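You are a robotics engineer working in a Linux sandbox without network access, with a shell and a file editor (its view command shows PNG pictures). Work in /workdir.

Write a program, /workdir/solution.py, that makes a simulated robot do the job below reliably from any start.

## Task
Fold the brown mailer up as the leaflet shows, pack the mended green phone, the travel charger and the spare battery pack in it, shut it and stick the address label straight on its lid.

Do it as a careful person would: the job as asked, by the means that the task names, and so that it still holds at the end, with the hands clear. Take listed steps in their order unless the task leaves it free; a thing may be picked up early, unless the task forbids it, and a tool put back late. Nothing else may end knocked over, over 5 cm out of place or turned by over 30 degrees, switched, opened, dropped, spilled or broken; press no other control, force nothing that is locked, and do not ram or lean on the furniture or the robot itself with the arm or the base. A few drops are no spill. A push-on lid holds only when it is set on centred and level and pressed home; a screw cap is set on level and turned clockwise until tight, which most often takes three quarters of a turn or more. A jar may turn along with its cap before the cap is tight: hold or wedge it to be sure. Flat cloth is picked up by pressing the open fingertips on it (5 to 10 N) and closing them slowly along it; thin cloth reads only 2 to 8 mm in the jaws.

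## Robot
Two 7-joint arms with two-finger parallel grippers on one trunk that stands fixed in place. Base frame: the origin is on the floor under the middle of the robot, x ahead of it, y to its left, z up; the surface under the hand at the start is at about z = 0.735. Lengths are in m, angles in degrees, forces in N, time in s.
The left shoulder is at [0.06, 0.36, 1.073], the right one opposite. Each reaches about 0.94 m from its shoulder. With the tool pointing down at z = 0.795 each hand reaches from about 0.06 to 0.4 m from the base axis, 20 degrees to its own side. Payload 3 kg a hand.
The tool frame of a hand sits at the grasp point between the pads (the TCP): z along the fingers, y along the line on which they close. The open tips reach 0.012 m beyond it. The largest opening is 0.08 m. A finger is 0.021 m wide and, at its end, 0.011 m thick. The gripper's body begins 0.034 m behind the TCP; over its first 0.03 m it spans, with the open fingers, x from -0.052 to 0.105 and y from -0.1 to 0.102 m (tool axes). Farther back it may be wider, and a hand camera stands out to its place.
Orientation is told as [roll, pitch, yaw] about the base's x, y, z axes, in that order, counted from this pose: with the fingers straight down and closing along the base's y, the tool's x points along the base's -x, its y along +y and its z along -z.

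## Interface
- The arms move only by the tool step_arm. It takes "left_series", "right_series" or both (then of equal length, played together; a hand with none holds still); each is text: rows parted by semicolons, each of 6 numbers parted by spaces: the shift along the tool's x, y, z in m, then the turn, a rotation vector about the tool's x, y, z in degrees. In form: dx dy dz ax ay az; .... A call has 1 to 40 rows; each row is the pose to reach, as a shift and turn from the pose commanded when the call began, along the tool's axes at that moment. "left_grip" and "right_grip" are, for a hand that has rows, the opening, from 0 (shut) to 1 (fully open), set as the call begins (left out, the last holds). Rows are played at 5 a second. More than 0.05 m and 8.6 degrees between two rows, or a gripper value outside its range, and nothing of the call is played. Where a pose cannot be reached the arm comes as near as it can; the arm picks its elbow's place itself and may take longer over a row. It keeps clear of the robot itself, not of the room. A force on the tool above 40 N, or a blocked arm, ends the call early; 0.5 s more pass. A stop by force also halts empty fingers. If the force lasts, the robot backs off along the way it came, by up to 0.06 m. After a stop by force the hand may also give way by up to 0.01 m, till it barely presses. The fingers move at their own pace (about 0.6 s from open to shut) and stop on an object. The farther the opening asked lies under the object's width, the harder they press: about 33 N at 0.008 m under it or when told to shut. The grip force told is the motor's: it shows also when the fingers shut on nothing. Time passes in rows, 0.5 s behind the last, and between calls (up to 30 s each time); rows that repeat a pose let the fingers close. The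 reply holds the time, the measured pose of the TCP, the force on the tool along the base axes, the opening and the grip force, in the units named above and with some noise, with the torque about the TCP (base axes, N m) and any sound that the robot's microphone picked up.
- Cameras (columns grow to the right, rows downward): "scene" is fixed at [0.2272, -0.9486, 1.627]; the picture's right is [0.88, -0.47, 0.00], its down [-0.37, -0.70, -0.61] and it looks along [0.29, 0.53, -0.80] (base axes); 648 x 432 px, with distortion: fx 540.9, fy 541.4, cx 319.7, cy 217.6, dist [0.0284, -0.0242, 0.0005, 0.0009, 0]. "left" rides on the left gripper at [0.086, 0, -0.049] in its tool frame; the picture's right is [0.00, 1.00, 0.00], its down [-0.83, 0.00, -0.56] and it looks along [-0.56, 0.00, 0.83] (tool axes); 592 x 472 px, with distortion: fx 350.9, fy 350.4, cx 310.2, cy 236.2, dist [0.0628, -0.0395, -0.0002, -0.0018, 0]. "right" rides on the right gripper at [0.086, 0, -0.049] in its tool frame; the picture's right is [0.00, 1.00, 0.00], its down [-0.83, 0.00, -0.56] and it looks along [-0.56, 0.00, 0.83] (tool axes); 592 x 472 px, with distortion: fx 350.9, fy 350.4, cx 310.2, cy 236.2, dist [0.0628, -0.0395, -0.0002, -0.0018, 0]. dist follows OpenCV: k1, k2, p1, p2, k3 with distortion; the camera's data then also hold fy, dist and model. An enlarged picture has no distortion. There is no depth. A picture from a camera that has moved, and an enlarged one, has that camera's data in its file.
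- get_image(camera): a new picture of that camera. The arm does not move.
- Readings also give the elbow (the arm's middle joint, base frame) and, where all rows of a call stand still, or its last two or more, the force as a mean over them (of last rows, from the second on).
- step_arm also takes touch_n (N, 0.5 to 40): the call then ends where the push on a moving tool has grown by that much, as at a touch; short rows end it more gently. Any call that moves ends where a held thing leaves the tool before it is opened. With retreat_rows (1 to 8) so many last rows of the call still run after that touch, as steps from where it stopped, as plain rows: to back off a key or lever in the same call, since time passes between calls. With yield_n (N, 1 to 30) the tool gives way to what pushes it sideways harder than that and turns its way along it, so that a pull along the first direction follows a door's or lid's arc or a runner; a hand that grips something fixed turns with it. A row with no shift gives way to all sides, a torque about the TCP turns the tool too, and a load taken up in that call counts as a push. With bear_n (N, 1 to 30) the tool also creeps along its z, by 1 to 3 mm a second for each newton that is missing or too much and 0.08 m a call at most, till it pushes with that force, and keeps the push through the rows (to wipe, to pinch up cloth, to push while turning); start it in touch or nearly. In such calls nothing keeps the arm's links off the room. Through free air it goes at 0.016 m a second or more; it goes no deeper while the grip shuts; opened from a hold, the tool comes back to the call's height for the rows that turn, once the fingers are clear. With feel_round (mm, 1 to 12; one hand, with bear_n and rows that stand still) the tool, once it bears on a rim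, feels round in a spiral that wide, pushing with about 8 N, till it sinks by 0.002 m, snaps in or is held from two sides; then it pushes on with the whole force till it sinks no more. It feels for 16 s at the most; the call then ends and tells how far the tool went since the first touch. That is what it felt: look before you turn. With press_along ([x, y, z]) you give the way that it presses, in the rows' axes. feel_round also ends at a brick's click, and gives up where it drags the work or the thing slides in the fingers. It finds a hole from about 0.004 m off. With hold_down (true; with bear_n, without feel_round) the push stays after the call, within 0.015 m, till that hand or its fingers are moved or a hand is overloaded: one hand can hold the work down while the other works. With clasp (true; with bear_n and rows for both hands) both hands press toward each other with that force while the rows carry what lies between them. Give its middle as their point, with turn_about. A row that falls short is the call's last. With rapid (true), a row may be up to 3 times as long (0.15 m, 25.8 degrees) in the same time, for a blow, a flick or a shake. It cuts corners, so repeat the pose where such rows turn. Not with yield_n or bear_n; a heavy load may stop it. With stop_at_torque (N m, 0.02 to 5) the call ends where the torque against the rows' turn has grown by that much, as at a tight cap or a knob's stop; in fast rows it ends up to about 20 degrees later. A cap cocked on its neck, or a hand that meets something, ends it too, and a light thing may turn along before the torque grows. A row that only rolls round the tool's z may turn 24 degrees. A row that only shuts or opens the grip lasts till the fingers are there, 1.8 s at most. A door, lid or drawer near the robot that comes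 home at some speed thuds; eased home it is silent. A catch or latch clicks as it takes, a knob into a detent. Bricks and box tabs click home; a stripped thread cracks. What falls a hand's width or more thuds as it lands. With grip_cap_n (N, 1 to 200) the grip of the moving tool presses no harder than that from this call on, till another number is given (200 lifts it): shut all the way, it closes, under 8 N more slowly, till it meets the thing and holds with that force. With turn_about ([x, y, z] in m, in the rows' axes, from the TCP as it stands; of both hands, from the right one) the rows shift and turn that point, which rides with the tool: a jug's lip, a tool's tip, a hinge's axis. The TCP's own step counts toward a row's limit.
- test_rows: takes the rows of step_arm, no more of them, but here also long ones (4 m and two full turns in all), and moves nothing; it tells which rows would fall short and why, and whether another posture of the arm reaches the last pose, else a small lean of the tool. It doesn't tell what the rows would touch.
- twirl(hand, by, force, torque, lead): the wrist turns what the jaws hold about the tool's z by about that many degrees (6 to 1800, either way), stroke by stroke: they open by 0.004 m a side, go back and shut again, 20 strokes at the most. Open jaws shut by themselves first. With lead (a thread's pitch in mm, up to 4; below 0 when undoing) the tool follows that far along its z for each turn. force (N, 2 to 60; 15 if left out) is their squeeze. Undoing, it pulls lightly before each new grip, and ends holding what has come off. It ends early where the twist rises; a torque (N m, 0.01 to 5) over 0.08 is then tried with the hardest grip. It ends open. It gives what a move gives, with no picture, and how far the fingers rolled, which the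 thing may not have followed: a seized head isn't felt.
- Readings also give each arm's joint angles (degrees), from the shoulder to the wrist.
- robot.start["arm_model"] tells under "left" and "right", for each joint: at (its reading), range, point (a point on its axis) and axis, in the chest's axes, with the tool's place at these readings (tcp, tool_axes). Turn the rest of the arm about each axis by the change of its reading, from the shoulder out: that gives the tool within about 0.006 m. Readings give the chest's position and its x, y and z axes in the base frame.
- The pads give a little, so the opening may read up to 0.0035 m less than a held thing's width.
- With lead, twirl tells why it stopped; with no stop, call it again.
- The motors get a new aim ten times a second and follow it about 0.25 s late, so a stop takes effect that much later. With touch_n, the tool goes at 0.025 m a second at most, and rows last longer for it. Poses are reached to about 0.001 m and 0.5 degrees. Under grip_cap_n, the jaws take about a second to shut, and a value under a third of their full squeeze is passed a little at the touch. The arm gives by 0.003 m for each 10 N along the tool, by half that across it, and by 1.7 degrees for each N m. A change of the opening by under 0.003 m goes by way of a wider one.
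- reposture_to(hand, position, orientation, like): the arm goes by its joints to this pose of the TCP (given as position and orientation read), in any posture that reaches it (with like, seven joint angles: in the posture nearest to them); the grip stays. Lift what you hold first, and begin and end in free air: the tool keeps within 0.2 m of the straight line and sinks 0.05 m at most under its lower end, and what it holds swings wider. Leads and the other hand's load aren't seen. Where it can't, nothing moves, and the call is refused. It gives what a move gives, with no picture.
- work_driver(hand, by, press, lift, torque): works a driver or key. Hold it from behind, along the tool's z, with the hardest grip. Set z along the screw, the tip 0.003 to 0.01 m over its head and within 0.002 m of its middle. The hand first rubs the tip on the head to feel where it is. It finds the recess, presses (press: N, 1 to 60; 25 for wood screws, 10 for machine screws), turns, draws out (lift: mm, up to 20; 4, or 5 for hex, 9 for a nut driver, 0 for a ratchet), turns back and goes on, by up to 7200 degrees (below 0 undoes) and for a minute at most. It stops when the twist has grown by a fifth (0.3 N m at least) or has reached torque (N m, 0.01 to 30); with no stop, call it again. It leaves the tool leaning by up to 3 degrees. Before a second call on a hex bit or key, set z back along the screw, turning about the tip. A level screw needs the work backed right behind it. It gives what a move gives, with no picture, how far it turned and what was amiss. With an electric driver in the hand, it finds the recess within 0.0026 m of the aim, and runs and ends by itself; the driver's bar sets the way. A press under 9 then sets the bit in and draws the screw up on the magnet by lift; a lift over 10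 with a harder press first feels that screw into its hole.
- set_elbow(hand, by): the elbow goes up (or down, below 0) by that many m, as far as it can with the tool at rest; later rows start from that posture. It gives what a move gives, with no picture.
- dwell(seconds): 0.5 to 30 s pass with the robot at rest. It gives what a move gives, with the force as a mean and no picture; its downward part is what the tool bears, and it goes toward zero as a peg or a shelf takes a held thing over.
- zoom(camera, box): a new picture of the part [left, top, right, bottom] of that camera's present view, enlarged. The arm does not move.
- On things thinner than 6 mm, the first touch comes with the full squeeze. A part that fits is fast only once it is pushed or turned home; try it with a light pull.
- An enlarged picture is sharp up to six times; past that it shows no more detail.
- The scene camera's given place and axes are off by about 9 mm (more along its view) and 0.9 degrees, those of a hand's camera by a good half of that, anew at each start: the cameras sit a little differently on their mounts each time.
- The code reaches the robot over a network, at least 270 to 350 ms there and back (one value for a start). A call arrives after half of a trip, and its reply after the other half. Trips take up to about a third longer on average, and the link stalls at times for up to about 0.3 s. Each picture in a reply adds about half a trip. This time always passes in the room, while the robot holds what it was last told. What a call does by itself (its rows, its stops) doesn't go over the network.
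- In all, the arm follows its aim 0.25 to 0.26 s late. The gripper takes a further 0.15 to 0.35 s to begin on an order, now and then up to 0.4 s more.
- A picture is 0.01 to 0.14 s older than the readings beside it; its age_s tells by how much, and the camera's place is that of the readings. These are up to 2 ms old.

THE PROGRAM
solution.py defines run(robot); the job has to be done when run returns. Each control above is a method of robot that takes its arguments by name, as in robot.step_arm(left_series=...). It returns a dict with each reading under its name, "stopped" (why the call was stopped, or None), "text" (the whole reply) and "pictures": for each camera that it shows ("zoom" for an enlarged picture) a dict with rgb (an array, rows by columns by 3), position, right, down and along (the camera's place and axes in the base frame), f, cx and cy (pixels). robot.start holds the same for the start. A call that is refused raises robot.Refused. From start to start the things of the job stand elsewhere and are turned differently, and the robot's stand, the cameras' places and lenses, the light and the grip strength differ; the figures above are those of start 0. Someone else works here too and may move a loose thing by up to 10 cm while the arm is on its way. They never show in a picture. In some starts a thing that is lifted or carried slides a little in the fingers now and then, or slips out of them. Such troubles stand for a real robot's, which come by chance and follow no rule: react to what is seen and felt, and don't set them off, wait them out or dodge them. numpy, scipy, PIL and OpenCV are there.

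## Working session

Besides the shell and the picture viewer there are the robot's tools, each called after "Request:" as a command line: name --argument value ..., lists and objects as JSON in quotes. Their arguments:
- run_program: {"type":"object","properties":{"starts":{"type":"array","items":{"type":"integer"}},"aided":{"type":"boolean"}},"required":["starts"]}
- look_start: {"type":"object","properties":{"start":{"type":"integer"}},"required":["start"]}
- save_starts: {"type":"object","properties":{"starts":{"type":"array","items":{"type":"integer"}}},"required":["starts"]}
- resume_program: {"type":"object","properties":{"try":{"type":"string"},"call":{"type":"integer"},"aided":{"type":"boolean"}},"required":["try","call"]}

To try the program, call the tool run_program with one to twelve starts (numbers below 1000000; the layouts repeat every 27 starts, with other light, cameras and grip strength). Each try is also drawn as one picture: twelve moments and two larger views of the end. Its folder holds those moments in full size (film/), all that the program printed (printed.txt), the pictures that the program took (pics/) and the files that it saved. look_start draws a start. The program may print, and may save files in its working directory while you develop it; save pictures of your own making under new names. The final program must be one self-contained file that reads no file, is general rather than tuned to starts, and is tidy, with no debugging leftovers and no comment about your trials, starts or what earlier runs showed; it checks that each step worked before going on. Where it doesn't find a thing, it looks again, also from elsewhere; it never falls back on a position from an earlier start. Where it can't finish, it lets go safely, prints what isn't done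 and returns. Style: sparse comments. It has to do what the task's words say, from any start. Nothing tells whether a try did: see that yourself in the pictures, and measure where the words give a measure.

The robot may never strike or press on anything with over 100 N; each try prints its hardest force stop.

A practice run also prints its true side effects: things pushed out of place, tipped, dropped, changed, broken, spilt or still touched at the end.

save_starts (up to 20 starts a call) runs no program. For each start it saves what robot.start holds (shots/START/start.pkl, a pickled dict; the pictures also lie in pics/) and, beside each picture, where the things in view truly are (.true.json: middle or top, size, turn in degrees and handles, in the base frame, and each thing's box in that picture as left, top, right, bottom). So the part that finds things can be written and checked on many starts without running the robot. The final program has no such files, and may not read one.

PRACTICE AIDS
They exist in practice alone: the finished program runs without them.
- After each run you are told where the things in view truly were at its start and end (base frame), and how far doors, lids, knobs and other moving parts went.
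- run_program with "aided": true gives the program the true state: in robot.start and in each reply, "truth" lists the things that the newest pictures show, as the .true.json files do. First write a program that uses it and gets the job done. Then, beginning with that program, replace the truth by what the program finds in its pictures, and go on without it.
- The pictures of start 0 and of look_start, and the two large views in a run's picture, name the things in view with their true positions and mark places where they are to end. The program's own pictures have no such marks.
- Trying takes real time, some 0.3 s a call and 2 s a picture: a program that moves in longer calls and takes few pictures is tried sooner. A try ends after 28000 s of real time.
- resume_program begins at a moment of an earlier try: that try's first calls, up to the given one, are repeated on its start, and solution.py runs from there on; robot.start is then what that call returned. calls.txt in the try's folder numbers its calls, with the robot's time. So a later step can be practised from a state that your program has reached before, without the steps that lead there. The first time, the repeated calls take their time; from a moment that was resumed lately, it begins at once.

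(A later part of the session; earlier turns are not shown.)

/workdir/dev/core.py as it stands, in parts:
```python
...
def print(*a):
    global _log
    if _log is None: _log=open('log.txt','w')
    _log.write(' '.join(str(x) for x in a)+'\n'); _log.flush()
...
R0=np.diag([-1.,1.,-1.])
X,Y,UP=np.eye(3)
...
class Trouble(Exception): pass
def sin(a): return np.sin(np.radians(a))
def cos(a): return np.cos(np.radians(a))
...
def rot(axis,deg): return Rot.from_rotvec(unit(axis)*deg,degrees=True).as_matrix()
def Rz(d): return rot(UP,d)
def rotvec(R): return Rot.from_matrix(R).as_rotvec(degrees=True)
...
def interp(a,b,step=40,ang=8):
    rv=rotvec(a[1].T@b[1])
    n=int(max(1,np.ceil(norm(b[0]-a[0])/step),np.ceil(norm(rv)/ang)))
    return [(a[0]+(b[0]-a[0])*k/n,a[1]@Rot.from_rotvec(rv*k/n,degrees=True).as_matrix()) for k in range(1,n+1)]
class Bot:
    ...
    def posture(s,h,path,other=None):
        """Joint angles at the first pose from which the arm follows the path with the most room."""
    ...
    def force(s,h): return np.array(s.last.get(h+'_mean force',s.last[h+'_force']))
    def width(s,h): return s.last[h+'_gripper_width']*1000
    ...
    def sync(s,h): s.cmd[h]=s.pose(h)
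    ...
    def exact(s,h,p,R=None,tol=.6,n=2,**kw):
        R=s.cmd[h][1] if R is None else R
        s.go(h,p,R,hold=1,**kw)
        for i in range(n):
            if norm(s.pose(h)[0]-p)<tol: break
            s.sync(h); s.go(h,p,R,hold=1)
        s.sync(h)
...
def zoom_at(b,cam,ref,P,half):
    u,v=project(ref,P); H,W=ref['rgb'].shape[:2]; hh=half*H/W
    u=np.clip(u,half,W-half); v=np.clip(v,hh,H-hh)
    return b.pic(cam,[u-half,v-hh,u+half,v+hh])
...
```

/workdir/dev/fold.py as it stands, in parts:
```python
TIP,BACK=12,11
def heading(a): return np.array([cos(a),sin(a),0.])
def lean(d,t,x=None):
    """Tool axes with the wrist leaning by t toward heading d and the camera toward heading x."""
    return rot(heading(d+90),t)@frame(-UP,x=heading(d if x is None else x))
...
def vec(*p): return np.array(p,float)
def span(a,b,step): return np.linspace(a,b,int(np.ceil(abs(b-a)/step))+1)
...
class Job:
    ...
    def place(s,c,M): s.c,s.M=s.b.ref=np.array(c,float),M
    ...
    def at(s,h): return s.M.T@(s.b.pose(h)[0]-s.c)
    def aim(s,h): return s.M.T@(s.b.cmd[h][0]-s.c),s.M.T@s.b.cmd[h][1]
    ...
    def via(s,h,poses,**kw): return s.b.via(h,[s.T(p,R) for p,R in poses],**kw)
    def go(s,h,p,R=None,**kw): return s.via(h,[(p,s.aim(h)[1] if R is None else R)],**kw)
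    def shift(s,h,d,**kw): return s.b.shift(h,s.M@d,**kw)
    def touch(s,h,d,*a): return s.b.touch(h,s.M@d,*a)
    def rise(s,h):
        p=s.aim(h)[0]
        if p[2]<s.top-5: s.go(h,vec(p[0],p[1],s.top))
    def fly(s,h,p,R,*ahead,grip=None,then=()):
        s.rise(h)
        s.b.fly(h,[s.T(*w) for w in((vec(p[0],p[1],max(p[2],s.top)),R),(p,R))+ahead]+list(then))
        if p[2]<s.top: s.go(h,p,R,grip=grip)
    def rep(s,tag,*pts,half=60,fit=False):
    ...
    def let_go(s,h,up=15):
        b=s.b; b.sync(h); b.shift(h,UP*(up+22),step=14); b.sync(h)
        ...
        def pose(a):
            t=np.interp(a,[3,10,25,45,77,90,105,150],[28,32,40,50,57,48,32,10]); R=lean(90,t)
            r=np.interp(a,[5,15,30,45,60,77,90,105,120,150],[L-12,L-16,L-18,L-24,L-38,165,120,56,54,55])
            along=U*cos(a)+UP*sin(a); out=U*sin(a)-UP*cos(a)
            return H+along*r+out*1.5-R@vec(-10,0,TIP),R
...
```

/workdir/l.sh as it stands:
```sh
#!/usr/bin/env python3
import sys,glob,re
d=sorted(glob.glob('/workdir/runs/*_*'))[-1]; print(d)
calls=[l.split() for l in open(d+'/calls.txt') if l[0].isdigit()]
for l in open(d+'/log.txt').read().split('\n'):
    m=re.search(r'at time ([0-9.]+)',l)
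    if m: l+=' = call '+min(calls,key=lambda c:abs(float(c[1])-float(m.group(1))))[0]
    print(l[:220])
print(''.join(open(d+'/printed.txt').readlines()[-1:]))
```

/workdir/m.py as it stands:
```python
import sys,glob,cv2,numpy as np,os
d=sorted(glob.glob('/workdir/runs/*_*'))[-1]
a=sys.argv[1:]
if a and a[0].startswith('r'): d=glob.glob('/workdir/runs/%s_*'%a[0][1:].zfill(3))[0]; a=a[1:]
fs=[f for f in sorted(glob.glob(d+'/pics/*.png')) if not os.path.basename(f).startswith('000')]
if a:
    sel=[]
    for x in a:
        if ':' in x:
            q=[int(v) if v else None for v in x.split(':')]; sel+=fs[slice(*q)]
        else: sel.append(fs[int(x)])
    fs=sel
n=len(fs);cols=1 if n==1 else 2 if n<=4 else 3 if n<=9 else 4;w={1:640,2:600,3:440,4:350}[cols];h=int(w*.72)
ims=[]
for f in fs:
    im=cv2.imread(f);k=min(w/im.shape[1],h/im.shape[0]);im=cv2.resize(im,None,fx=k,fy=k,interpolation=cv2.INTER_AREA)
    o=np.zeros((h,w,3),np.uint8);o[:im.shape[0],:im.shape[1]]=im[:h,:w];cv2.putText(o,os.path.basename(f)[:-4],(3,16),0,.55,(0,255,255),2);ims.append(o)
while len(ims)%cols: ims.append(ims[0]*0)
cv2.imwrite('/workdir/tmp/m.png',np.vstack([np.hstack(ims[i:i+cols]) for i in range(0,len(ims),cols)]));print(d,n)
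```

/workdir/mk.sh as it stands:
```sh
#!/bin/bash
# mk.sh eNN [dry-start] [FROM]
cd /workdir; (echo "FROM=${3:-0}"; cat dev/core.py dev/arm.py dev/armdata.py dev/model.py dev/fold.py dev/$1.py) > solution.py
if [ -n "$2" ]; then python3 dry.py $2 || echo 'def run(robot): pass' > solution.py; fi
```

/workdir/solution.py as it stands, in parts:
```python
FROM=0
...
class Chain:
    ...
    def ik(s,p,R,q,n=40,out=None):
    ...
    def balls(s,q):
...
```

```bash
cd /workdir; ./l.sh | cut -c1-170; python3 m.py -4:
```

```text
/workdir/runs/081_start7
>> resumed BW=83 FW=84 LBE=90 LIW=99 LOW=90 LWT=80 RFE=89 RIW=95 RWT=84 ([0.48, -0.331, 0.739], -90.0, 0)
#4 t=590 r [ 159.3 -140.1  159.9] err [1.  0.9 1.8] 0.0 F [ 0.2 -0.5  0.8] w 39.8 g 193 
#5 t=592 r [ 159.7 -139.6  166.3] err [   1.4    1.4 -123.7] 0.0 F [-0.5  0.4  0.2] w 39.8 g 196 right hand out of reach, approached as far as the arm can: row 1 (row 1: 
[array([ 45. ,  44.8,  18.8, 106.8,  40.9,  -5.2, -59.5]), array([-164.8,    9. ,  128. ,  152.7, -163.9,  -17.5,   37.7])]

<run_path>.Trouble: out of reach

/workdir/runs/081_start7 3
```

Request:
resume_program --try "080_start7" --call 279 --aided true

```text
start 7: the program ran to its end; ended at 574 s after 20 calls; force stops 0; side effects: pk box left side is still touched; pk box left roll is still touched; picture: runs/082_start7/film.png
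truly, at the start (base frame, m): brown mailer middle [0.547, -0.282, 0.738], turned 132.0 degrees; mended green phone middle [0.558, -0.632, 0.743], turned 1.0 degrees; brown mailer inside top [0.544, -0.285, 0.74], turned 132.0 degrees; travel charger middle [0.399, -0.657, 0.745], turned 134.0 degrees; spare battery pack middle [0.644, -0.739, 0.743], turned 92.0 degrees; address label middle [0.466, 0.021, 0.81], turned -95.0 degrees; brown mailer right front ear middle [0.533, -0.145, 0.738], turned to -0.0 degrees (shut 90.0, open 0.0); label feeder middle [0.509, 0.017, 0.772], turned -95.0 degrees; brown mailer front wall middle [0.608, -0.228, 0.738], turned to 0.0 degrees (shut 90.0, open 0.0); brown mailer left lid wing middle [0.495, -0.468, 0.738], turned to 0.0 degrees (shut 90.0, open 0.0); brown mailer right outer wall middle [0.465, -0.189, 0.738], turned to -0.0 degrees (shut 90.0, open 0.0); brown mailer tuck flap middle [0.368, -0.441, 0.738], turned to -0.0 degrees (shut 90.0, open 0.0); brown mailer right wall top middle [0.442, -0.164, 0.738], turned to -0.0 degrees (shut 90.0, open 0.0); brown mailer lid middle [0.425, -0.39, 0.738], turned to -0.0 degrees (shut 90.0, open 0.0); brown mailer right inner wall middle [0.421, -0.139, 0.738], turned to -0.0 degrees (shut 90.0, open 0.0); brown mailer left back ear middle [0.561, -0.42, 0.738], turned to 0.0 degrees (shut 90.0, open 0.0)
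truly, at the end (base frame, m): brown mailer middle [0.612, -0.306, 0.739], turned -90.0 degrees; mended green phone middle [0.558, -0.632, 0.743], turned 1.0 degrees; brown mailer inside top [0.616, -0.306, 0.74], turned -90.0 degrees; travel charger middle [0.399, -0.657, 0.745], turned 134.0 degrees; spare battery pack middle [0.644, -0.739, 0.743], turned 92.0 degrees; address label middle [0.466, 0.021, 0.81], turned -95.0 degrees; brown mailer left wall top middle [0.611, -0.216, 0.8], turned to 80.7 degrees (shut 90.0, open 0.0); brown mailer left inner wall middle [0.611, -0.219, 0.771], turned to 98.5 degrees (shut 90.0, open 0.0); brown mailer left outer wall middle [0.611, -0.212, 0.769], turned to 90.0 degrees (shut 90.0, open 0.0); brown mailer left back ear middle [0.644, -0.216, 0.77], turned to 90.5 degrees (shut 90.0, open 0.0); brown mailer front wall middle [0.557, -0.306, 0.769], turned to 83.1 degrees (shut 90.0, open 0.0); brown mailer right wall top middle [0.613, -0.396, 0.801], turned to 84.5 degrees (shut 90.0, open 0.0); brown mailer right lid wing middle [0.706, -0.409, 0.837], turned to 0.7 degrees (shut 90.0, open 0.0); brown mailer lid middle [0.705, -0.305, 0.836], turned to -35.2 degrees (shut 90.0, open 0.0); brown mailer tuck flap middle [0.749, -0.304, 0.898], turned to 19.7 degrees (shut 90.0, open 0.0); brown mailer left lid wing middle [0.704, -0.2, 0.836], turned to 0.4 degrees (shut 90.0, open 0.0)
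truly, parts that move: brown mailer right front ear turns from 90 (shut) to 0 (open) degrees: -0 at the start, -10.1 to 168.3 on the way, 89.4 at the end; brown mailer front wall turns from 90 (shut) to 0 (open) degrees: 0 at the start, 0 to 86.2 on the way, 83.1 at the end; brown mailer left lid wing turns from 90 (shut) to 0 (open) degrees: 0 at the start, 0 to 0.4 on the way, 0.4 at the end; brown mailer right outer wall turns from 90 (shut) to 0 (open) degrees: -0 at the start, -0.8 to 90.5 on the way, 89.5 at the end; brown mailer tuck flap turns from 90 (shut) to 0 (open) degrees: -0 at the start, -0 to 25.6 on the way, 19.7 at the end; brown mailer right wall top turns from 90 (shut) to 0 (open) degrees: -0 at the start, -1.2 to 85.2 on the way, 84.5 at the end; brown mailer lid turns from 90 (shut) to 0 (open) degrees: -0 at the start, -66.9 to 1.3 on the way, -35.2 at the end; brown mailer right inner wall turns from 90 (shut) to 0 (open) degrees: -0 at the start, -0 to 127.3 on the way, 94.8 at the end
```

```bash
cd /workdir; ./l.sh | cut -c1-170; python3 m.py -4:
```

```text
/workdir/runs/082_start7
>> resumed LBE=90 LFE=90 LIW=98 LOW=90 LWT=81 RBE=89 RFE=89 RIW=95 ROW=90 RWT=84 ([0.61, -0.305, 0.739], -91.0, 0)
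#4 t=547 l [-92.4 -41.3  76.4] err [0.4 0.1 0. ] 0.1 F [-2.1 -0.9 30.1] w 0.0 g 58 
#5 t=548 r [ 52.7  25.9 163.2] err [-2.3  0.5 -0.8] 0.4 F [0.6 0.1 0.8] w 0.0 g 59 
#6 t=551 r [ 53.6  44.9 165.1] err [-1.4 -0.1  0.5] 0.3 F [ 0.3 -0.3  0.1] w 0.0 g 72 
>> lid 4 FW=83 L=-6 LBE=90 LIW=98 LOW=90 LWT=81 RBE=89 RWT=84 TF=19 ([0.611, -0.306, 0.739], -90.0, 0)
#8 t=554 r [ 54.1  65.  162. ] err [-0.9  0.5  0.8] 0.3 F [-0.3 -0.8  1.1] w 0.0 g 83 
>> lid 16 FW=83 L=-12 LBE=90 LIW=98 LOW=90 LWT=81 RBE=89 RWT=84 TF=14 ([0.611, -0.306, 0.738], -90.0, 0)
#10 t=557 r [ 53.6  83.5 155.9] err [-1.4  0.9  2. ] 0.3 F [-0.5 -1.3  0.4] w 0.0 g 94 
>> lid 28 FW=83 L=-18 LBE=90 LIW=98 LOW=90 LWT=81 RBE=89 RWT=84 TF=11 ([0.611, -0.306, 0.738], -90.0, 0)
#12 t=560 r [ 53.9  99.3 144.3] err [-1.1  0.3  1.4] 0.3 F [-0.4 -1.8  0.9] w 0.0 g 96 
>> lid 40 BW=83 FW=83 L=-28 LBE=90 LIW=98 LOW=90 LWT=81 RWT=84 TF=19 ([0.611, -0.306, 0.738], -90.0, 0)
#14 t=563 r [ 54.4 112.8 130.6] err [-0.6  0.2  1.9] 0.3 F [-1.2 -0.8  1.8] w 0.0 g 95 
>> lid 52 BW=82 FW=83 L=-40 LBE=90 LIW=98 LOW=90 LWT=81 RBE=89 RWT=84 TF=19 ([0.612, -0.306, 0.738], -90.0, 0)
#16 t=566 r [ 54.  123.6 113.5] err [-1.   0.6  1.4] 0.3 F [ 0.8 -0.   2.1] w 0.0 g 89 
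>> lid 64 BW=82 FW=83 L=-53 LBE=90 LIW=98 LOW=90 LWT=81 RBE=89 RWT=84 TF=20 ([0.612, -0.306, 0.738], -90.0, 0)
#18 t=569 r [ 53.9 130.8  94.3] err [-1.1  1.1  0.7] 0.3 F [-1.1 -0.1  1.9] w 0.0 g 81 
>> lid 76 BW=82 FW=83 L=-67 LBE=90 LIW=98 LOW=90 LWT=81 RBE=89 TF=20 ([0.612, -0.306, 0.738], -90.0, 0)
#20 t=574 r [ 52.9  21.2 165.9] err [-2.1 -1.   2.5] 0.3 F [-0.2 -0.5 -0. ] w 0.0 g 58 
>> lid rest FW=83 L=-35 LBE=90 LIW=98 LOW=90 LWT=81 RIW=95 RWT=84 TF=20 ([0.612, -0.306, 0.739], -90.0, 0)


/workdir/runs/082_start7 4
```

```bash
cd /workdir; cat >> dev/fold.py <<'E'
    def lid_back(s):
        h='right'; R=lean(-90,12); s.A['L']=None
        P=lambda a:(vec(55,51.3+94*sin(a)-1.5,61+94*cos(a))-R@vec(-9,0,TIP),R)
        s.via(h,[(vec(75,-30,170),R),P(-8)]+[P(a) for a in span(0,80,5)],grip=0,hold=2); s.rep('lid back',(0,60,80))
        s.via(h,[P(a) for a in span(70,20,10)]+[(vec(75,40,220),R)]); s.rep('lid rest',(0,60,80)); s.A['L']=-36; s.top=240
    def put(s,c,yaw,w,low,p,Rs):
        """Takes the thing at c across the axis at heading yaw and sets it down in the box."""
        h='right'; b=s.b; c=vec(c[0],c[1],c[2]+TIP+low); up=vec(c[0],c[1],s.c[2]+170); best=None
        for cam,R,bonus in Rs:
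            Rp=lean(0,0,yaw+cam); pw,Rw=s.T(p,R); over=vec(pw[0],pw[1],up[2]); d=(rotvec(Rw@Rp.T)[2]+180)%360-180
            for turn in (d,d-360*np.sign(d)):
                if abs(turn)>290: continue
                way=[(up+(over-up)*k,Rz(turn*k)@Rp) for k in np.linspace(0,1,int(abs(turn)/40)+3)]+[(over,Rw),(pw+UP*22,Rw)]
                path=[(up,Rp),(c,Rp)]+way; f=b.posture(h,path)
                if f and(best is None or f[0][0]+bonus-abs(turn)/60>best[0]): best=f[0][0]+bonus-abs(turn)/60,path,pw
        score,path,pw=best; s.rise(h); b.fly(h,path)
        b.go(h,c+UP*30,grip=w+26,hold=1); b.exact(h,c)
        b.shift(h,0,grip=0,hold=4)
        if abs(b.width(h)-w)>5: raise Trouble('missed')
        b.shift(h,UP*40,hold=4); print('   weight',b.force(h))
        b.via(h,path[2:],step=30,hold=3); b.shift(h,s.M@((p-s.at(h))*[1,1,0]),hold=1)
        b.touch(h,-UP*(b.pose(h)[0]-pw)[2],4,3); s.rep('set down',(0,0,20),half=45)
        b.shift(h,0,grip=w+7,hold=3); b.shift(h,-s.b.cmd[h][1][:,2]*70+UP*20); s.rep('let go',(0,0,20),half=45)
    def lid_frame(s,tilt): return vec(0,51.3+61*cos(s.A['BW']),61*sin(s.A['BW'])),rot(X,tilt)
    def fork(s,g,tilt,angle,back=0):
        H,Q=s.lid_frame(tilt); d=90-90*g-g*angle; R=Q@lean(d,55,d+180)
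        return H+Q@(vec(g*82,0,59)+heading(d)*35)-R[:,2]*back,R
    def straddle(s,g,tilt,u,v):
        H,Q=s.lid_frame(tilt); R=Q@lean(90-90*g,82,270-90*g)
        return H+Q@vec(g*(82-u),v,56)-R[:,2]*TIP,R
    def wings(s):
        T=8; rest=s.A['BW']-90+s.A['L']; s.A['L']=None
        for g,h in((-1,'left'),(1,'right')):
            t=rest if g<0 else T
            s.fly(h,*s.fork(g,t,0,70),s.fork(g,T,0),s.fork(g,T,40),s.fork(g,T,80),s.straddle(g,T,-50,0),s.straddle(g,T,28,0),grip=60)
            s.via(h,[s.fork(g,t,0,70),s.fork(g,t,0)],grip=60,hold=1); s.shift(h,UP*0,grip=6,hold=3,soft=True)
            if g<0:
                s.via(h,[s.fork(g,a,0) for a in span(t,T,5)],hold=1); s.shift(h,UP*0,grip=0,hold=3)
            s.rep('wing held',(0,50,110),half=70)
        for g,h in((1,'right'),(-1,'left')):
            s.via(h,[s.fork(g,T,a) for a in span(0,80,6)],grip=6,hold=2,soft=True); s.rep('wing turned',(g*82,50,110),half=50)
            s.via(h,[s.fork(g,T,a) for a in span(74,36,6)],soft=True)
            s.via(h,[s.fork(g,T,36),s.fork(g,T,36,45)],grip=24,soft=True); s.rep('wing free',(g*82,50,110),half=50)
            s.via(h,[s.straddle(g,T,-75,0),s.straddle(g,T,-52,5)],grip=30,hold=1)
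            s.via(h,[s.straddle(g,T,u,v) for u,v in((-35,3),(-10,-9),(10,-11),(28,-11))],step=6,hold=1); s.rep('wing pushed',(g*82,50,110),half=50)
            s.go(h,*s.straddle(g,T,28,-2),grip=0,grip_cap_n=12,step=2,hold=4,soft=True); s.rep('wing squeezed',(g*82,50,110),half=50)
        s.unsqueeze('right',1,T)
    def unsqueeze(s,h,g,T):
        s.go(h,*s.straddle(g,T,28,-11),grip=34,grip_cap_n=200,hold=2,soft=True)
        s.via(h,[s.straddle(g,T,-10,-11),s.straddle(g,T,-60,0)],step=12); s.rep('wing rest',(g*82,50,110),half=50)
    def corner(s,tilt,deep,cam,x=25):
        H,Q=s.lid_frame(tilt); R=Q@rot(X,-36)@lean(0,0,cam)
        return H+Q@vec(x,0,100)+R[:,2]*(deep-TIP),R
    def shut(s):
        h='right'; T=8; W=40; cam=0; D=25
        s.shift(h,vec(30,-20,60)); s.top=270
        s.fly(h,*s.corner(T,-60,cam),s.corner(T,D,cam),s.corner(66,D,cam),(vec(25,-20,75),lean(90,10,cam)),grip=W)
        s.via(h,[s.corner(T,-35,cam)],grip=W); s.via(h,[s.corner(T,D,cam)],step=5,hold=2); s.rep('flap folded',(0,30,130),half=70)
        s.unsqueeze('left',-1,T); s.shift('left',vec(-30,0,60))
        for a,e in((T,24),(24,45),(45,66)):
            s.via(h,[s.corner(t,D,cam) for t in span(a,e,2)],hold=1,soft=True); s.rep('lid %d'%e,(0,0,80),half=60)
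        def press(tilt):
            H,Q=s.lid_frame(tilt); R=rot(X,np.interp(tilt,[66,78,90],[30,0,-5]))@lean(0,0,cam)
            return H+Q@vec(25,1.5,69)-R@vec(0,W/2*np.sign(R[1,1]),TIP),R
        s.via(h,[press(t) for t in span(67,80,1.5)],hold=1,soft=True); s.rep('lid 80',(0,0,60),half=50)
        s.via(h,[press(t) for t in span(82,96,2)],hold=2,soft=True,touch_n=15); s.rep('lid 90',(0,0,60),half=50)
        s.shift(h,UP*60,step=15); s.rep('lid rest',(0,0,60),half=50)
E
cat > dev/e22.py <<'E'
ITEMS=dict(phone=((558,-632,735),1),charger=((399+5.7,-657+5.5,735),134),battery=((644,-739,735),92))
def run(robot):
    j=s=Job(robot); h='right'; s.top=290; b=s.b; s.A.update(FW=83,BW=83,LOW=90,LWT=85,LIW=95,ROW=90,RWT=85,RIW=95,LFE=90,LBE=90,RFE=90,RBE=90,TF=20)
    if robot.start['time']<1:
        j.place(vec(612,-305,738.5),Rz(-90)); j.fly('right',vec(90,-10,130),lean(-90,4)); j.fly('left',vec(-91,-41,130),lean(198,34,198))
    else: j.place(vec(540,-280,738.5),Rz(0)); j.rep('resumed',(0,0,20),half=130,fit=True)
    def s0():
        RH=j.aim("left")[1]; b.sync("left"); b.shift("left",0,hold=4,bear_n=30,hold_down=True,press_along=[float(v) for v in -RH.T@UP])
        s.lid_back(); s.let_go('left',60); b.go('left',vec(400,100,1000),R0)
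    def s1():
        R=lean(0,0,-90)
        s.put(*ITEMS['battery'],44,6,vec(27,0,31),[(90,R,0),(-90,R,0)])
        s.put(*ITEMS['charger'],36,7,vec(-23,0,31),[(90,R,0),(-90,R,4)])
    def s2():
        s.put(*ITEMS['phone'],48,2,vec(0,4,44),[(c,lean(-90,15,k),0) for c in(90,-90) for k in(0,)])
    steps=[s0,s1,s2,s.wings,s.shut]
    if FROM>0: s.A['L']=-36; s.top=240
    for i in range(FROM,len(steps)):
        j.step=i; print('>> STEP',i,'at time',j.b.last['time']); j.rep('',(0,0,20),half=90,fit=True); steps[i]()
E
sed -i "s/^G\['Bot'\].heard=.*/&\nG['Bot'].width=lambda s,h:type('W',(float,),{'__sub__':lambda a,b:0.})(max(2,s.last[h+'_gripper_width']*1000))/" dry.py
./mk.sh e22 7 2>&1 | cut -c1-200; grep -E " q |refused" tmp/log.txt
```

```text
!! call 9 ['right'] ik 0 gap 35 [-38  49  42 102 -52  36  32] 26 8 [-87.1 -39.7 195.5] [-19.  -13.1 217.8]
Traceback (most recent call last):
  File "/workdir/dry.py", line 81, in <module>
    m=Mock();G['run'](m);seen={}
             ~~~~~~~~^^^
  File "<string>", line 555, in run
  File "<string>", line 504, in wings
  File "<string>", line 291, in fly
  File "<string>", line 61, in fly
Trouble: out of reach
   q 19 [-91.7  18.9  91.4 125.3 -23.7  53.3  13.1] [-91.7  18.9  91.4 125.3 -23.7  53.3  13.1]
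   q 19 [ 15.5  34.5  36.9  95.7  -8.4  25.1 -23.6] [ 15.5  34.5  36.9  95.7  -8.4  25.1 -23.6]
   q 19 [-74.3  51.8  54.9  88.6 -45.6  64.1 -11. ] [-74.3  51.8  54.9  88.6 -45.6  64.1 -11. ]
   q 19 [-131.2   39.8   88.6  142.2  -54.4   51.9  -46.3] [-131.2   39.8   88.6  142.2  -54.4   51.9  -46.3]
   q 19 [ -79.    25.7   51.6  122.   -28.7   45.1 -100.1] [ -79.    25.7   51.6  122.   -28.7   45.1 -100.1]
```

```bash
cd /workdir; cat tmp/lib.py | head -20; cat > tmp/t1.py <<'E'
import pickle,sys,numpy as np
G={};exec(open('/workdir/solution.py').read(),G);globals().update({k:v for k,v in G.items() if k not in('print','__builtins__')})
st=pickle.load(open('/workdir/shots/7/start.pkl','rb'))
class R_: start=st
j=Job(R_); s=j; s.A['BW']=83; rng=np.random.default_rng(0)
def follow(h,path,n=14):
    ch=j.b.chain[h]; out=[]; path=[j.T(*w) for w in path]
    fine=[path[0]]+[w for a,b in zip(path,path[1:]) for w in interp(a,b,60,15)]
    for i in range(n):
        q,e=ch.ik(*path[0],rng.uniform(ch.lim[:,0],ch.lim[:,1])*.6+.4*np.array([42 if h=='left' else -10,12,0,110,0,58,-45]),n=60)
        if e>1: continue
        r=q;worst=0;room=99;low=999
        for w in fine:
            r,e=ch.ik(*w,r,n=10);worst=max(worst,e);m=np.minimum(r-ch.lim[:,0],ch.lim[:,1]-r)
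            if m.min()<room: room=m.min();k=m.argmin()+1
            B=ch.balls(r)[27:];low=min(low,(B[:,2]-B[:,3]).min()-735)
        out.append((round(worst),-round(room),k,round(low),q.round().astype(int),r.round().astype(int)))
    return sorted(out,key=lambda o:o[:2])[:2]
if __name__=='__main__':
  for c,yaw in(((612,-305),-90),((560,-290),-90),((560,-290),-120),((560,-290),-60)):
    j.place(vec(*c,738.5),Rz(yaw));T=8;print(c,yaw)
    for g,h in((-1,'left'),(1,'right')):
        for nm,path in(('fork',[s.fork(g,-43 if g<0 else T,0,70),s.fork(g,T,0),s.fork(g,T,40),s.fork(g,T,80)]),('strad',[s.straddle(g,T,-70,0),s.straddle(g,T,28,0)])):
            for o in follow(h,path)[:1]: print(' ',h,nm,*o)
E
python3 tmp/t1.py
```

```text
import pickle,sys
exec(open('/workdir/dev/core.py').read().replace("def print(*a):","def _p(*a):"))
for f in('arm','armdata','model'): exec(open('/workdir/dev/%s.py'%f).read())
CH={h:Chain(ARM[h],np.array([0,0,1.073])) for h in HANDS}Traceback (most recent call last):
  File "/workdir/tmp/t1.py", line 5, in <module>
    j=Job(R_); s=j; s.A['BW']=83; rng=np.random.default_rng(0)
      ^^^
NameError: name 'Job' is not defined
```

```bash
cd /workdir; ./mk.sh e22; cd tmp; python3 t1.py
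```

```text
(612, -305) -90
  left strad 0 -33 2 69 [ 37  56 -10  84 115  69  33] [ 42  66  -9  64 116  60  40]
  right fork 0 -6 5 90 [ 13  47 -48  98  77  99  25] [ 38  27 -41 136 158  46  26]
  right strad 0 -43 2 69 [-21  56 -10  82  70 107  27] [-14  49  -8  94  74  99  25]
(560, -290) -90
  left fork 12 -2 5 90 [ 43  72 -39  55 102  94 109] [ 84  84 -51  49 162 -31  89]
  left strad 0 -43 2 69 [ 38  48  -9  97 117  70  26] [ 43  56  -7  82 120  61  31]
  right fork 0 -3 5 90 [ 18  41 -51 110  74  96  20] [ 42  21 -43 146 161  48  20]
  right strad 0 -51 2 69 [-28  48  -2  97  63 100  22] [-22  42   2 107  68  92  21]
(560, -290) -120
  right fork 37 -2 5 94 [-125  -92   92  147  131  134   40] [-72 -96 117 146 162  27 117]
  right strad 0 -40 4 69 [-61  32  25 134  75  73  11] [-54  34  32 133  86  65   9]
(560, -290) -60
  left fork 0 -2 5 85 [ -14   79   58   78 -162  -28  -53] [  33   61   42   82 -103   88  -52]
  left strad 0 -10 5 69 [-12  57  54 118 152  43 -37] [  2  64  51  95 154  34 -36]
  right fork 0 -43 2 90 [-42  56  36  75  14  91  42] [-71  49  65 129 113  14   0]
  right strad 0 -12 2 69 [-30  87  30  30  29 124  47] [-34  63  29  77  33 102  36]<string>:189: RuntimeWarning: divide by zero encountered in scalar divide
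```

```bash
cd /workdir; python3 - <<'E'
import re
t=open('dev/fold.py').read()
t=t.replace("R=Q@lean(d,55,d+180)","R=Q@lean(d,40,d)")
t=t.replace("s.fork(g,T,80),s.straddle(g,T,-50,0),s.straddle(g,T,28,0),grip=60)","s.fork(g,T,80),grip=60)")
t=t.replace("""            s.via(h,[s.straddle(g,T,-75,0),s.straddle(g,T,-52,5)],grip=30,hold=1)
""","""            s.via(h,[s.fork(g,T,10,130)]); p,R=s.straddle(g,T,-130,0)
            s.b.fly(h,[s.T(*w) for w in((p+UP*50,R),s.straddle(g,T,-52,5),s.straddle(g,T,28,-2))])
            s.via(h,[s.straddle(g,T,-75,0),s.straddle(g,T,-52,5)],grip=30,hold=1)
""")
open('dev/fold.py','w').write(t)
E
./mk.sh e22 7 2>&1 | cut -c1-200; grep -E " q |refused" tmp/log.txt | tail -n +6;  ./mk.sh e22; cd tmp; python3 t1.py 2>&1 | grep -v strad
```

```text
!! call 9 ['right'] ik 0 gap 35 [-38  49  42 102 -52  36  32] 26 8 [-87.1 -39.7 195.5] [-19.  -13.1 217.8]
Traceback (most recent call last):
  File "/workdir/dry.py", line 81, in <module>
    m=Mock();G['run'](m);seen={}
             ~~~~~~~~^^^
  File "<string>", line 557, in run
  File "<string>", line 504, in wings
  File "<string>", line 291, in fly
  File "<string>", line 61, in fly
Trouble: out of reach
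<string>:189: RuntimeWarning: divide by zero encountered in scalar divide
(612, -305) -90
  right fork 0 -22 5 170 [  21   38  -49  106   68   81 -151] [  41   28  -42  130  142   27 -137]
(560, -290) -90
  right fork 0 -15 5 170 [  28   30  -53  118   66   76 -154] [  47   22  -45  139  149   28 -145]
(560, -290) -120
  right fork 0 -2 2 124 [-119   97   82  145  -81   55  -42] [-101   97   72  158 -156   82   81]
(560, -290) -60
  left fork 0 -18 6 124 [-28  76  69 107 -23  23 -16] [107  80 -68  87  27  43  74]
  right fork 0 -44 4 170 [ -26   38   15   91   25   78 -146] [ -31   23   29  130  107   22 -149]
```

```bash
cd /workdir; python3 - <<'E'
t=open('dev/fold.py').read()
t=t.replace("""        for g,h in((-1,'left'),(1,'right')):
            t=rest if g<0 else T""","""        for g,h in((1,'right'),(-1,'left')):
            t=rest if g>0 else T""")
t=t.replace("""            if g<0:
                s.via(h,[s.fork(g,a,0)""","""            if g>0:
                s.via(h,[s.fork(g,a,0)""")
t=t.replace("""        for g,h in((1,'right'),(-1,'left')):
            s.via(h,[s.fork(g,T,a) for a in span(0,80,6)]""","""        for g,h in((-1,'left'),(1,'right')):
            s.via(h,[s.fork(g,T,a) for a in span(0,80,6)]""")
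open('dev/fold.py','w').write(t)
E
sed -i 's/-43 if g<0/-43 if g>0/' tmp/t1.py
./mk.sh e22 7 2>&1 | cut -c1-200; grep -E " q |refused" tmp/log.txt | tail -n +6;  ./mk.sh e22; cd tmp; python3 t1.py 2>&1 | grep -v strad
```

```text
!! call 9 ['right'] ik 0 gap 35 [-38  49  42 102 -52  36  32] 26 8 [-87.1 -39.7 195.5] [-19.  -13.1 217.8]
Traceback (most recent call last):
  File "/workdir/dry.py", line 81, in <module>
    m=Mock();G['run'](m);seen={}
             ~~~~~~~~^^^
  File "<string>", line 557, in run
  File "<string>", line 504, in wings
  File "<string>", line 291, in fly
  File "<string>", line 61, in fly
Trouble: out of reach
<string>:189: RuntimeWarning: divide by zero encountered in scalar divide
(612, -305) -90
  left fork 0 -24 6 116 [ -4  58  51  92 -21  20 -55] [ 88  73 -53  83  30  12  39]
(560, -290) -90
  left fork 0 -18 2 121 [  69   40  -34  100   86   42 -113] [103  81 -64  92  64  17  19]
  right fork 0 -17 5 170 [ -5  77 -42  35  66 128 -96] [  58   27  -55  140  147   31 -138]
(560, -290) -120
  left fork 0 -28 6 158 [  33   59    1   56   44   63 -110] [ 65  59 -15  78  78  -5 -57]
  right fork 0 -2 2 125 [-89  90  82 101 -35  83 -40] [-101   97   72  158 -156   82   81]
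(560, -290) -60
  left fork 0 -18 6 128 [ 45  28  -6 122 -39 -14  20] [105  75 -64  87  19  41  78]
```

```bash
cd /workdir; python3 - <<'E'
t=open('dev/fold.py').read()
t=t.replace("R=Q@lean(d,40,d)","R=rot(X,max(tilt,tilt*.3))@lean(d,40,d)")
t=t.replace("s.shift(h,UP*0,grip=6,hold=3,soft=True)\n            if g>0:\n                s.via(h,[s.fork(g,a,0) for a in span(t,T,5)],hold=1); s.shift(h,UP*0,grip=0,hold=3)",
"s.shift(h,UP*0,grip=16 if g>0 else 6,hold=3,soft=True)\n            if g>0:\n                s.via(h,[s.fork(g,a,0) for a in span(t,T,5)],hold=1); s.shift(h,UP*0,grip=0,hold=3)")
open('dev/fold.py','w').write(t)
E
./mk.sh e22 7 2>&1 | cut -c1-200; grep -E " q |refused" tmp/log.txt | tail -n +6;  ./mk.sh e22; cd tmp; python3 t1.py 2>&1 | grep -v strad
```

```text
!! call 9 ['right'] ik 0 gap 35 [-38  49  42 102 -52  36  32] 26 8 [-87.1 -39.7 195.5] [-19.  -13.1 217.8]
dry ok gap 35 89 calls 210 s
   q 8 [ -19.2   42.5    0.2   71.3   33.4   92.2 -110.9] [ -19.2   42.5    0.2   71.3   33.4   92.2 -110.9]
   q 19 [ -6.1  52.1  54.4  92.4 -17.7  24.7 -53.7] [ -6.1  52.1  54.4  92.4 -17.7  24.7 -53.7]
   q 19 [-12.   58.5  48.7  94.1  74.2  40.7  32. ] [-12.   58.5  48.7  94.1  74.2  40.7  32. ]
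   q 19 [-34.1  54.9   0.2  75.9  61.2 108.4  34.1] [-34.1  54.9   0.2  75.9  61.2 108.4  34.1]
   q 17 [-30.5  50.5  54.4  68.2 -30.2 106.  -69.9] [-30.5  50.5  54.4  68.2 -30.2 106.  -69.9]
<string>:189: RuntimeWarning: divide by zero encountered in scalar divide
(612, -305) -90
  left fork 0 -24 6 116 [ -4  58  51  92 -21  20 -55] [ 88  73 -53  83  30  12  39]
  right fork 0 -21 5 170 [   5   55  -38   71   60   98 -125] [  35   26  -36  129  143   25 -141]
(560, -290) -90
  left fork 0 -18 2 121 [  69   40  -34  100   86   42 -113] [103  81 -64  92  64  17  19]
  right fork 0 -16 5 170 [  18   51  -50   88   64   98 -132] [  53   24  -51  140  148   29 -142]
(560, -290) -120
  left fork 0 -28 6 158 [  33   59    1   56   44   63 -110] [ 65  59 -15  78  78  -5 -57]
  right fork 0 -2 2 124 [-103   95   85  124  -60   66  -43] [-101   97   72  158 -156   82   81]
(560, -290) -60
  left fork 0 -18 6 128 [ 45  28  -6 122 -39 -14  20] [105  75 -64  87  19  41  78]
  right fork 0 -36 2 170 [ -15   63   14   47   13  104 -121] [ -36   24   34  130  106   20 -150]
```

Request:
resume_program --try "080_start7" --call 279 --aided true

```text
start 7: the program crashed; ended at 612 s after 33 calls; force stops 0; side effects: none; picture: runs/083_start7/film.png
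truly, at the start (base frame, m): brown mailer middle [0.547, -0.282, 0.738], turned 132.0 degrees; mended green phone middle [0.558, -0.632, 0.743], turned 1.0 degrees; brown mailer inside top [0.544, -0.285, 0.74], turned 132.0 degrees; travel charger middle [0.399, -0.657, 0.745], turned 134.0 degrees; spare battery pack middle [0.644, -0.739, 0.743], turned 92.0 degrees; address label middle [0.466, 0.021, 0.81], turned -95.0 degrees; brown mailer right front ear middle [0.533, -0.145, 0.738], turned to -0.0 degrees (shut 90.0, open 0.0); label feeder middle [0.509, 0.017, 0.772], turned -95.0 degrees; brown mailer front wall middle [0.608, -0.228, 0.738], turned to 0.0 degrees (shut 90.0, open 0.0); brown mailer left lid wing middle [0.495, -0.468, 0.738], turned to 0.0 degrees (shut 90.0, open 0.0); brown mailer right outer wall middle [0.465, -0.189, 0.738], turned to -0.0 degrees (shut 90.0, open 0.0); brown mailer tuck flap middle [0.368, -0.441, 0.738], turned to -0.0 degrees (shut 90.0, open 0.0); brown mailer right wall top middle [0.442, -0.164, 0.738], turned to -0.0 degrees (shut 90.0, open 0.0); brown mailer lid middle [0.425, -0.39, 0.738], turned to -0.0 degrees (shut 90.0, open 0.0); brown mailer right inner wall middle [0.421, -0.139, 0.738], turned to -0.0 degrees (shut 90.0, open 0.0); brown mailer left back ear middle [0.561, -0.42, 0.738], turned to 0.0 degrees (shut 90.0, open 0.0)
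truly, at the end (base frame, m): brown mailer middle [0.611, -0.305, 0.738], turned -90.0 degrees; mended green phone middle [0.558, -0.632, 0.743], turned 1.0 degrees; travel charger middle [0.391, -0.651, 0.745], turned 132.0 degrees; spare battery pack middle [0.611, -0.334, 0.748], turned 91.0 degrees; address label middle [0.466, 0.021, 0.81], turned -95.0 degrees; thumb nut middle [0.39, 0.155, 0.744], turned 90.0 degrees; label feeder middle [0.509, 0.017, 0.772], turned -95.0 degrees; thumb nut middle [0.465, 0.155, 0.744], turned 90.0 degrees; thumb nut middle [0.39, 0.225, 0.744], turned 90.0 degrees; thumb nut middle [0.465, 0.225, 0.744], turned 90.0 degrees; brown mailer right front ear middle [0.579, -0.396, 0.77], turned to 89.4 degrees (shut 90.0, open 0.0); brown mailer right outer wall middle [0.612, -0.399, 0.769], turned to 89.5 degrees (shut 90.0, open 0.0); brown mailer right wall top middle [0.612, -0.396, 0.8], turned to 84.5 degrees (shut 90.0, open 0.0); brown mailer right inner wall middle [0.612, -0.392, 0.771], turned to 94.8 degrees (shut 90.0, open 0.0); screen press base middle [0.427, 0.35, 0.774], turned -90.0 degrees; yellow rubber pad middle [0.605, 0.26, 0.747], turned -90.0 degrees
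truly, parts that move: brown mailer right front ear turns from 90 (shut) to 0 (open) degrees: -0 at the start, -0 to 89.4 on the way, 89.4 at the end; brown mailer front wall turns from 90 (shut) to 0 (open) degrees: 0 at the start, 0 to 83.1 on the way, 83.1 at the end; brown mailer left lid wing turns from 90 (shut) to 0 (open) degrees: 0 at the start, 0 to 0.4 on the way, 0.4 at the end; brown mailer right outer wall turns from 90 (shut) to 0 (open) degrees: -0 at the start, -0 to 89.5 on the way, 89.5 at the end; brown mailer tuck flap turns from 90 (shut) to 0 (open) degrees: -0 at the start, -0 to 19.6 on the way, 19.6 at the end; brown mailer right wall top turns from 90 (shut) to 0 (open) degrees: -0 at the start, -0 to 84.5 on the way, 84.5 at the end; brown mailer lid turns from 90 (shut) to 0 (open) degrees: -0 at the start, -70.9 to -0 on the way, -36.6 at the end; brown mailer right inner wall turns from 90 (shut) to 0 (open) degrees: -0 at the start, -0 to 94.8 on the way, 94.8 at the end
Traceback (most recent call last):
  File "solution.py", line 557, in run
    j.step=i; print('>> STEP',i,'at time',j.b.last['time']); j.rep('',(0,0,20),half=90,fit=True); steps[i]()
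                                                                                                  ~~~~~~~~^^
  File "solution.py", line 551, in s1
    s.put(*ITEMS['charger'],36,7,vec(-23,0,31),[(90,R,0),(-90,R,4)])
    ~~~~~^^^^^^^^^^^^^^^^^^^^^^^^^^^^^^^^^^^^^^^^^^^^^^^^^^^^^^^^^^^
  File "solution.py", line 489, in put
    b.shift(h,UP*40,hold=4); print('   weight',b.force(h))
    ~~~~~~~^^^^^^^^^^^^^^^^
  File "solution.py", line 116, in shift
    def shift(s,h,d,**kw): return s.go(h,s.cmd[h][0]+d,**kw)
                                  ~~~~^^^^^^^^^^^^^^^^^^^^^^
  File "solution.py", line 115, in go
    def go(s,h,p,R=None,**kw): return s.via(h,[(p,s.cmd[h][1] if R is None else R)],**kw)
                                      ~~~~~^^^^^^^^^^^^^^^^^^^^^^^^^^^^^^^^^^^^^^^^^^^^^^
  File "solution.py", line 114, in via
    return s.play({h:path+[path[-1]]*hold},{h:grip},**kw)
           ~~~~~~^^^^^^^^^^^^^^^^^^^^^^^^^^^^^^^^^^^^^^^^
  File "solution.py", line 107, in play
    if not soft and 'as much as was asked' not in s.last['text']: raise Trouble(s.last['stopped'])
                                                                  ^^^^^^^^^^^^^^^^^^^^^^^^^^^^^^^^
<run_path>.Trouble: stopped in row 5 (right hand): the held thing left the tool; the commanded pose is now the measured one
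```

```bash
cd /workdir; ./l.sh | grep -v "   q " | sed -E 's/ (L|R)(BE|FE|OW|WT|IW)=[0-9-]+//g' | cut -c1-150; python3 m.py -12:
```

```text
/workdir/runs/083_start7
>> resumed FW=83 ([0.61, -0.305, 0.739], -91.0, 0)
>> STEP 0 at time 543.8 = call 279
>>  FW=83 ([0.61, -0.305, 0.739], -91.0, 0)
#5 t=548 l [-92.8 -40.7  76.4] err [0.4 0.1 0. ] 0.1 F [-2.  -0.9 30.2] w 0.0 g 58 
#6 t=553 r [ 54.4 131.6  89.2] err [-0.6  0.5  2. ] 0.1 F [0.5 1.  2.6] w 0.0 g 74 
>> lid back BW=83 FW=83 L=-71 TF=20 ([0.611, -0.306, 0.738], -90.0, 0)
#8 t=556 r [ 74.2  41.  221.7] err [-0.8  1.   1.7] 0.1 F [ 0.8  0.4 -0.9] w 0.0 g 114 
>> lid rest BW=83 FW=83 L=-38 TF=20 ([0.611, -0.306, 0.739], -90.0, 0)
#10 t=559 l [-92.7 -42.1 139.6] err [  0.3  -1.4 -18.8] 1.2 F [ 0.5 -0.1  0.6] w 0.0 g 84 
#11 t=562 l [-404.3 -215.6  258.9] err [-1.1 -1.4 -2.6] 0.3 F [ 0.1  0.  -1.7] w 0.0 g 269 
>> STEP 1 at time 561.9 = call 289
>>  BW=83 FW=83 L=-37 TF=20 ([0.611, -0.305, 0.738], -90.0, 0)
#13 t=566 r [ 74.8  38.4 240.3] err [-0.9  1.   0.3] 0.1 F [ 1.  -0.  -0.2] w 0.0 g 274 
#14 t=569 r [434.1  29.3 169.1] err [ 0.3  0.2 -0.9] 0.3 F [-0.5 -0.5  1. ] w 0.0 g 430 
#15 t=571 r [434.9  29.4  41.1] err [ 1.1  0.3 -3.4] 0.1 F [ 0.2 -0.   0.3] w 70.2 g 426 
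#16 t=572 r [435.   28.8  12.7] err [ 1.2 -0.3 -1.8] 0.1 F [ 0.4 -0.3 -0.1] w 70.2 g 425 
#17 t=574 r [433.5  29.   14.8] err [-0.3 -0.1  0.3] 0.1 F [ 0.7  0.1 -0.6] w 70.2 g 425 
#18 t=576 r [433.4  29.   14.7] err [-0.1  0.  -0.1] 0.0 F [0.  0.  0.1] w 42.5 g 425 
#19 t=578 r [432.9  29.9  55.4] err [-0.6  0.9  0.6] 0.0 F [-0.2 -0.1 -0.2] w 42.5 g 425 
   weight [-0.1  0.2 -0.2]
#20 t=584 r [25.7  2.7 53. ] err [-1.3  2.7  0. ] 0.3 F [ 0.1  0.6 -0.3] w 42.5 g 235 
#21 t=585 r [26.2 -0.3 52.7] err [-2.1  2.4 -0.3] 0.3 F [-0.5 -0.1 -0.8] w 42.5 g 236 
#22 t=588 r [28.5 -1.  31.8] err [0.2 1.6 0.5] 0.5 F [ 1.1 -2.1  2.3] w 42.5 g 238 
>> set down BW=83 FW=83 L=-37 ([0.611, -0.305, 0.738], -90.0, 0)
#24 t=590 r [28.4 -0.8 31.8] err [0.1 1.8 0.5] 0.4 F [-0.5 -0.7  2.7] w 50.8 g 238 
#25 t=592 r [ 28.3  -2.5 123.5] err [-0.   0.1  2.2] 0.1 F [-0.4  0.7 -0.5] w 50.8 g 234 
>> let go BW=83 FW=83 L=-37 TF=20 ([0.611, -0.305, 0.738], -90.0, 0)
#27 t=595 r [ 27.9  -4.7 235.1] err [-0.4 -2.1 -4.9] 0.1 F [-0.6  1.3 -1.2] w 50.8 g 246 
#28 t=600 r [ 344.3 -209.3  169.2] err [-0.1  0.2 -0.8] 0.1 F [0.3 0.6 0.7] w 50.8 g 500 
#29 t=602 r [ 343.3 -211.2   43.9] err [-1.  -1.7 -1.6] 0.1 F [-0.3 -0.4  0.4] w 61.9 g 527 
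#30 t=604 r [ 344.4 -208.    14.9] err [ 0.   1.5 -0.6] 0.1 F [-0.3  0.  -0.5] w 61.9 g 539 
#31 t=606 r [ 344.8 -209.    15.3] err [ 0.4  0.5 -0.2] 0.1 F [0.3 0.6 0.3] w 61.9 g 539 
#32 t=607 r [ 344.9 -209.1   15.2] err [ 0.5  0.4 -0.3] 0.3 F [ 0.5 -0.7 -0.2] w 61.9 g 539 
#33 t=609 r [ 344.8 -209.7   16.2] err [-0.1 -0.6  1. ] 0.0 F [-0.1 -0.2  0.6] w 35.1 g 539 
#34 t=612 r [ 344.5 -210.4   55.9] err [-0.3 -1.3  0.7] 0.0 F [-0.3 -0.5  0.7] w 0.1 g 523 stopped in row 5 (right hand): the held thing left the tool

<run_path>.Trouble: stopped in row 5 (right hand): the held thing left the tool; the commanded pose is now the measured one

/workdir/runs/083_start7 8
```

```bash
cd /workdir; ls runs/083_start7/film; python3 - <<'E'
import cv2,glob,numpy as np
fs=sorted(glob.glob('runs/083_start7/film/*'))[-4:]
ims=[cv2.resize(cv2.imread(f),(600,400)) for f in fs]
a=cv2.imread('shots/7/pics/000_scene.png')[330:410,320:440]; ims[0]=cv2.resize(a,(600,400),interpolation=cv2.INTER_CUBIC)
cv2.imwrite('tmp/m.png',np.vstack([np.hstack(ims[:2]),np.hstack(ims[2:])]))
E
```

```text
00_542s.png
01_542s.png
02_544s.png
03_544s.png
04_544s.png
05_574s.png
06_574s.png
07_604s.png
08_604s.png
09_604s.png
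10_612s.png
11_612s.png
```

View /workdir/tmp/m.png

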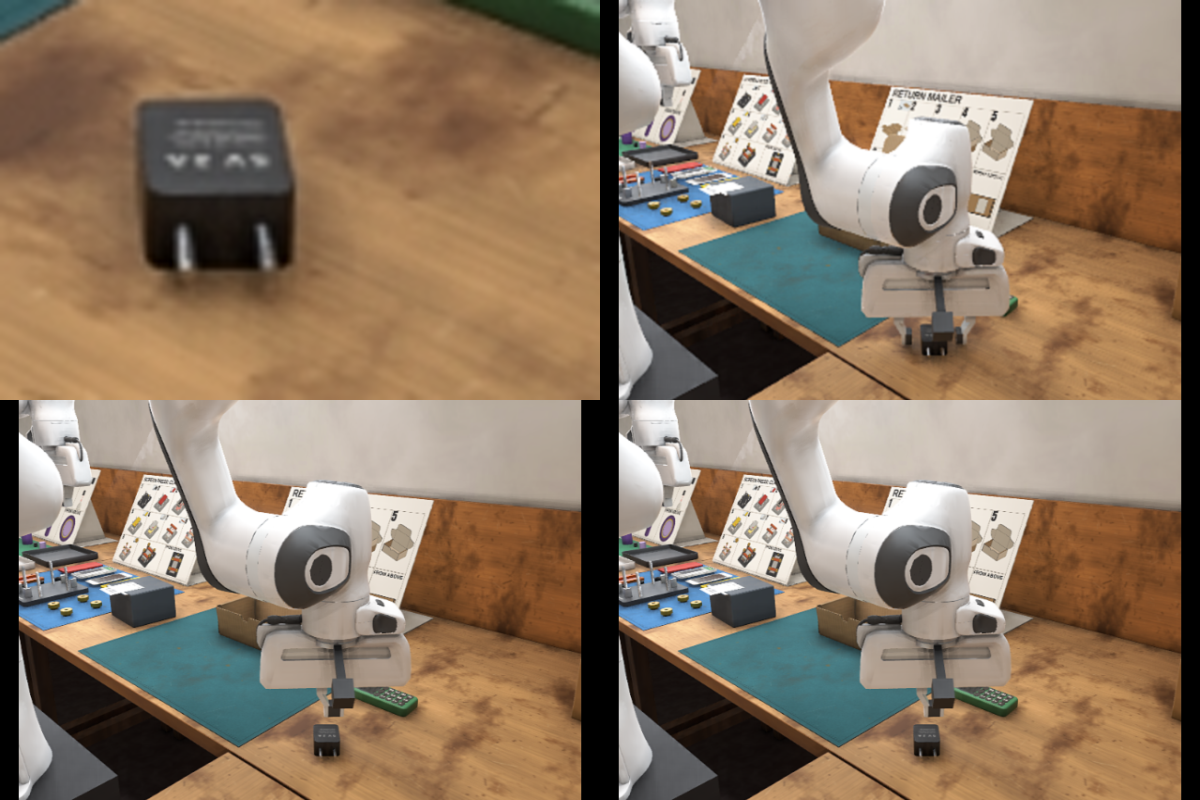

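```bash
cd /workdir; python3 - <<'E'
t=open('dev/e22.py').read()
t=t.replace("""ITEMS=dict(phone=((558,-632,735),1),charger=((399+5.7,-657+5.5,735),134),battery=((644,-739,735),92))""",
"""ITEMS={'mended green phone':[(558,-632,735),1],'travel charger':[(399,-657,735),134],'spare battery pack':[(644,-739,735),92]}
def put(s,name,*a):
    for i in range(3):
        zoom_at(s.b,'scene',s.sc,vec(*ITEMS[name][0]),60)
        if name in s.b.truth: t=s.b.truth[name]; ITEMS[name]=[(t['centre'][0]*1000,t['centre'][1]*1000,735),t['yaw']]
        c,yaw=ITEMS[name]
        try: return s.put(vec(*c)-heading(yaw+90)*8*('charger' in name),yaw,*a)
        except Trouble as e: print(e); s.b.shift('right',vec(0,-60,150))""")
t=t.replace("s.put(*ITEMS['battery'],","put(s,'spare battery pack',").replace("s.put(*ITEMS['charger'],","put(s,'travel charger',").replace("s.put(*ITEMS['phone'],","put(s,'mended green phone',")
t=t.replace("        put(s,'spare battery","        if FROM<1: put(s,'spare battery")
open('dev/e22.py','w').write(t)
E
./mk.sh e22 "" 1; grep -n "" runs/083_start7/calls.txt | tail -13 | cut -c1-60
```

```text
300:300 587.9 s step_arm
301:301 588.2 s zoom
302:302 590.5 s step_arm
303:303 591.9 s step_arm
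304:304 592.3 s zoom
305:305 595.4 s step_arm
306:306 600.2 s reposture_to
307:307 602.1 s step_arm
308:308 604.2 s step_arm
309:309 605.5 s step_arm
310:310 606.8 s step_arm
311:311 609.3 s step_arm
312:312 611.7 s step_arm
```

```bash
cd /workdir; ./mk.sh e22
```

```text
(no output)
```

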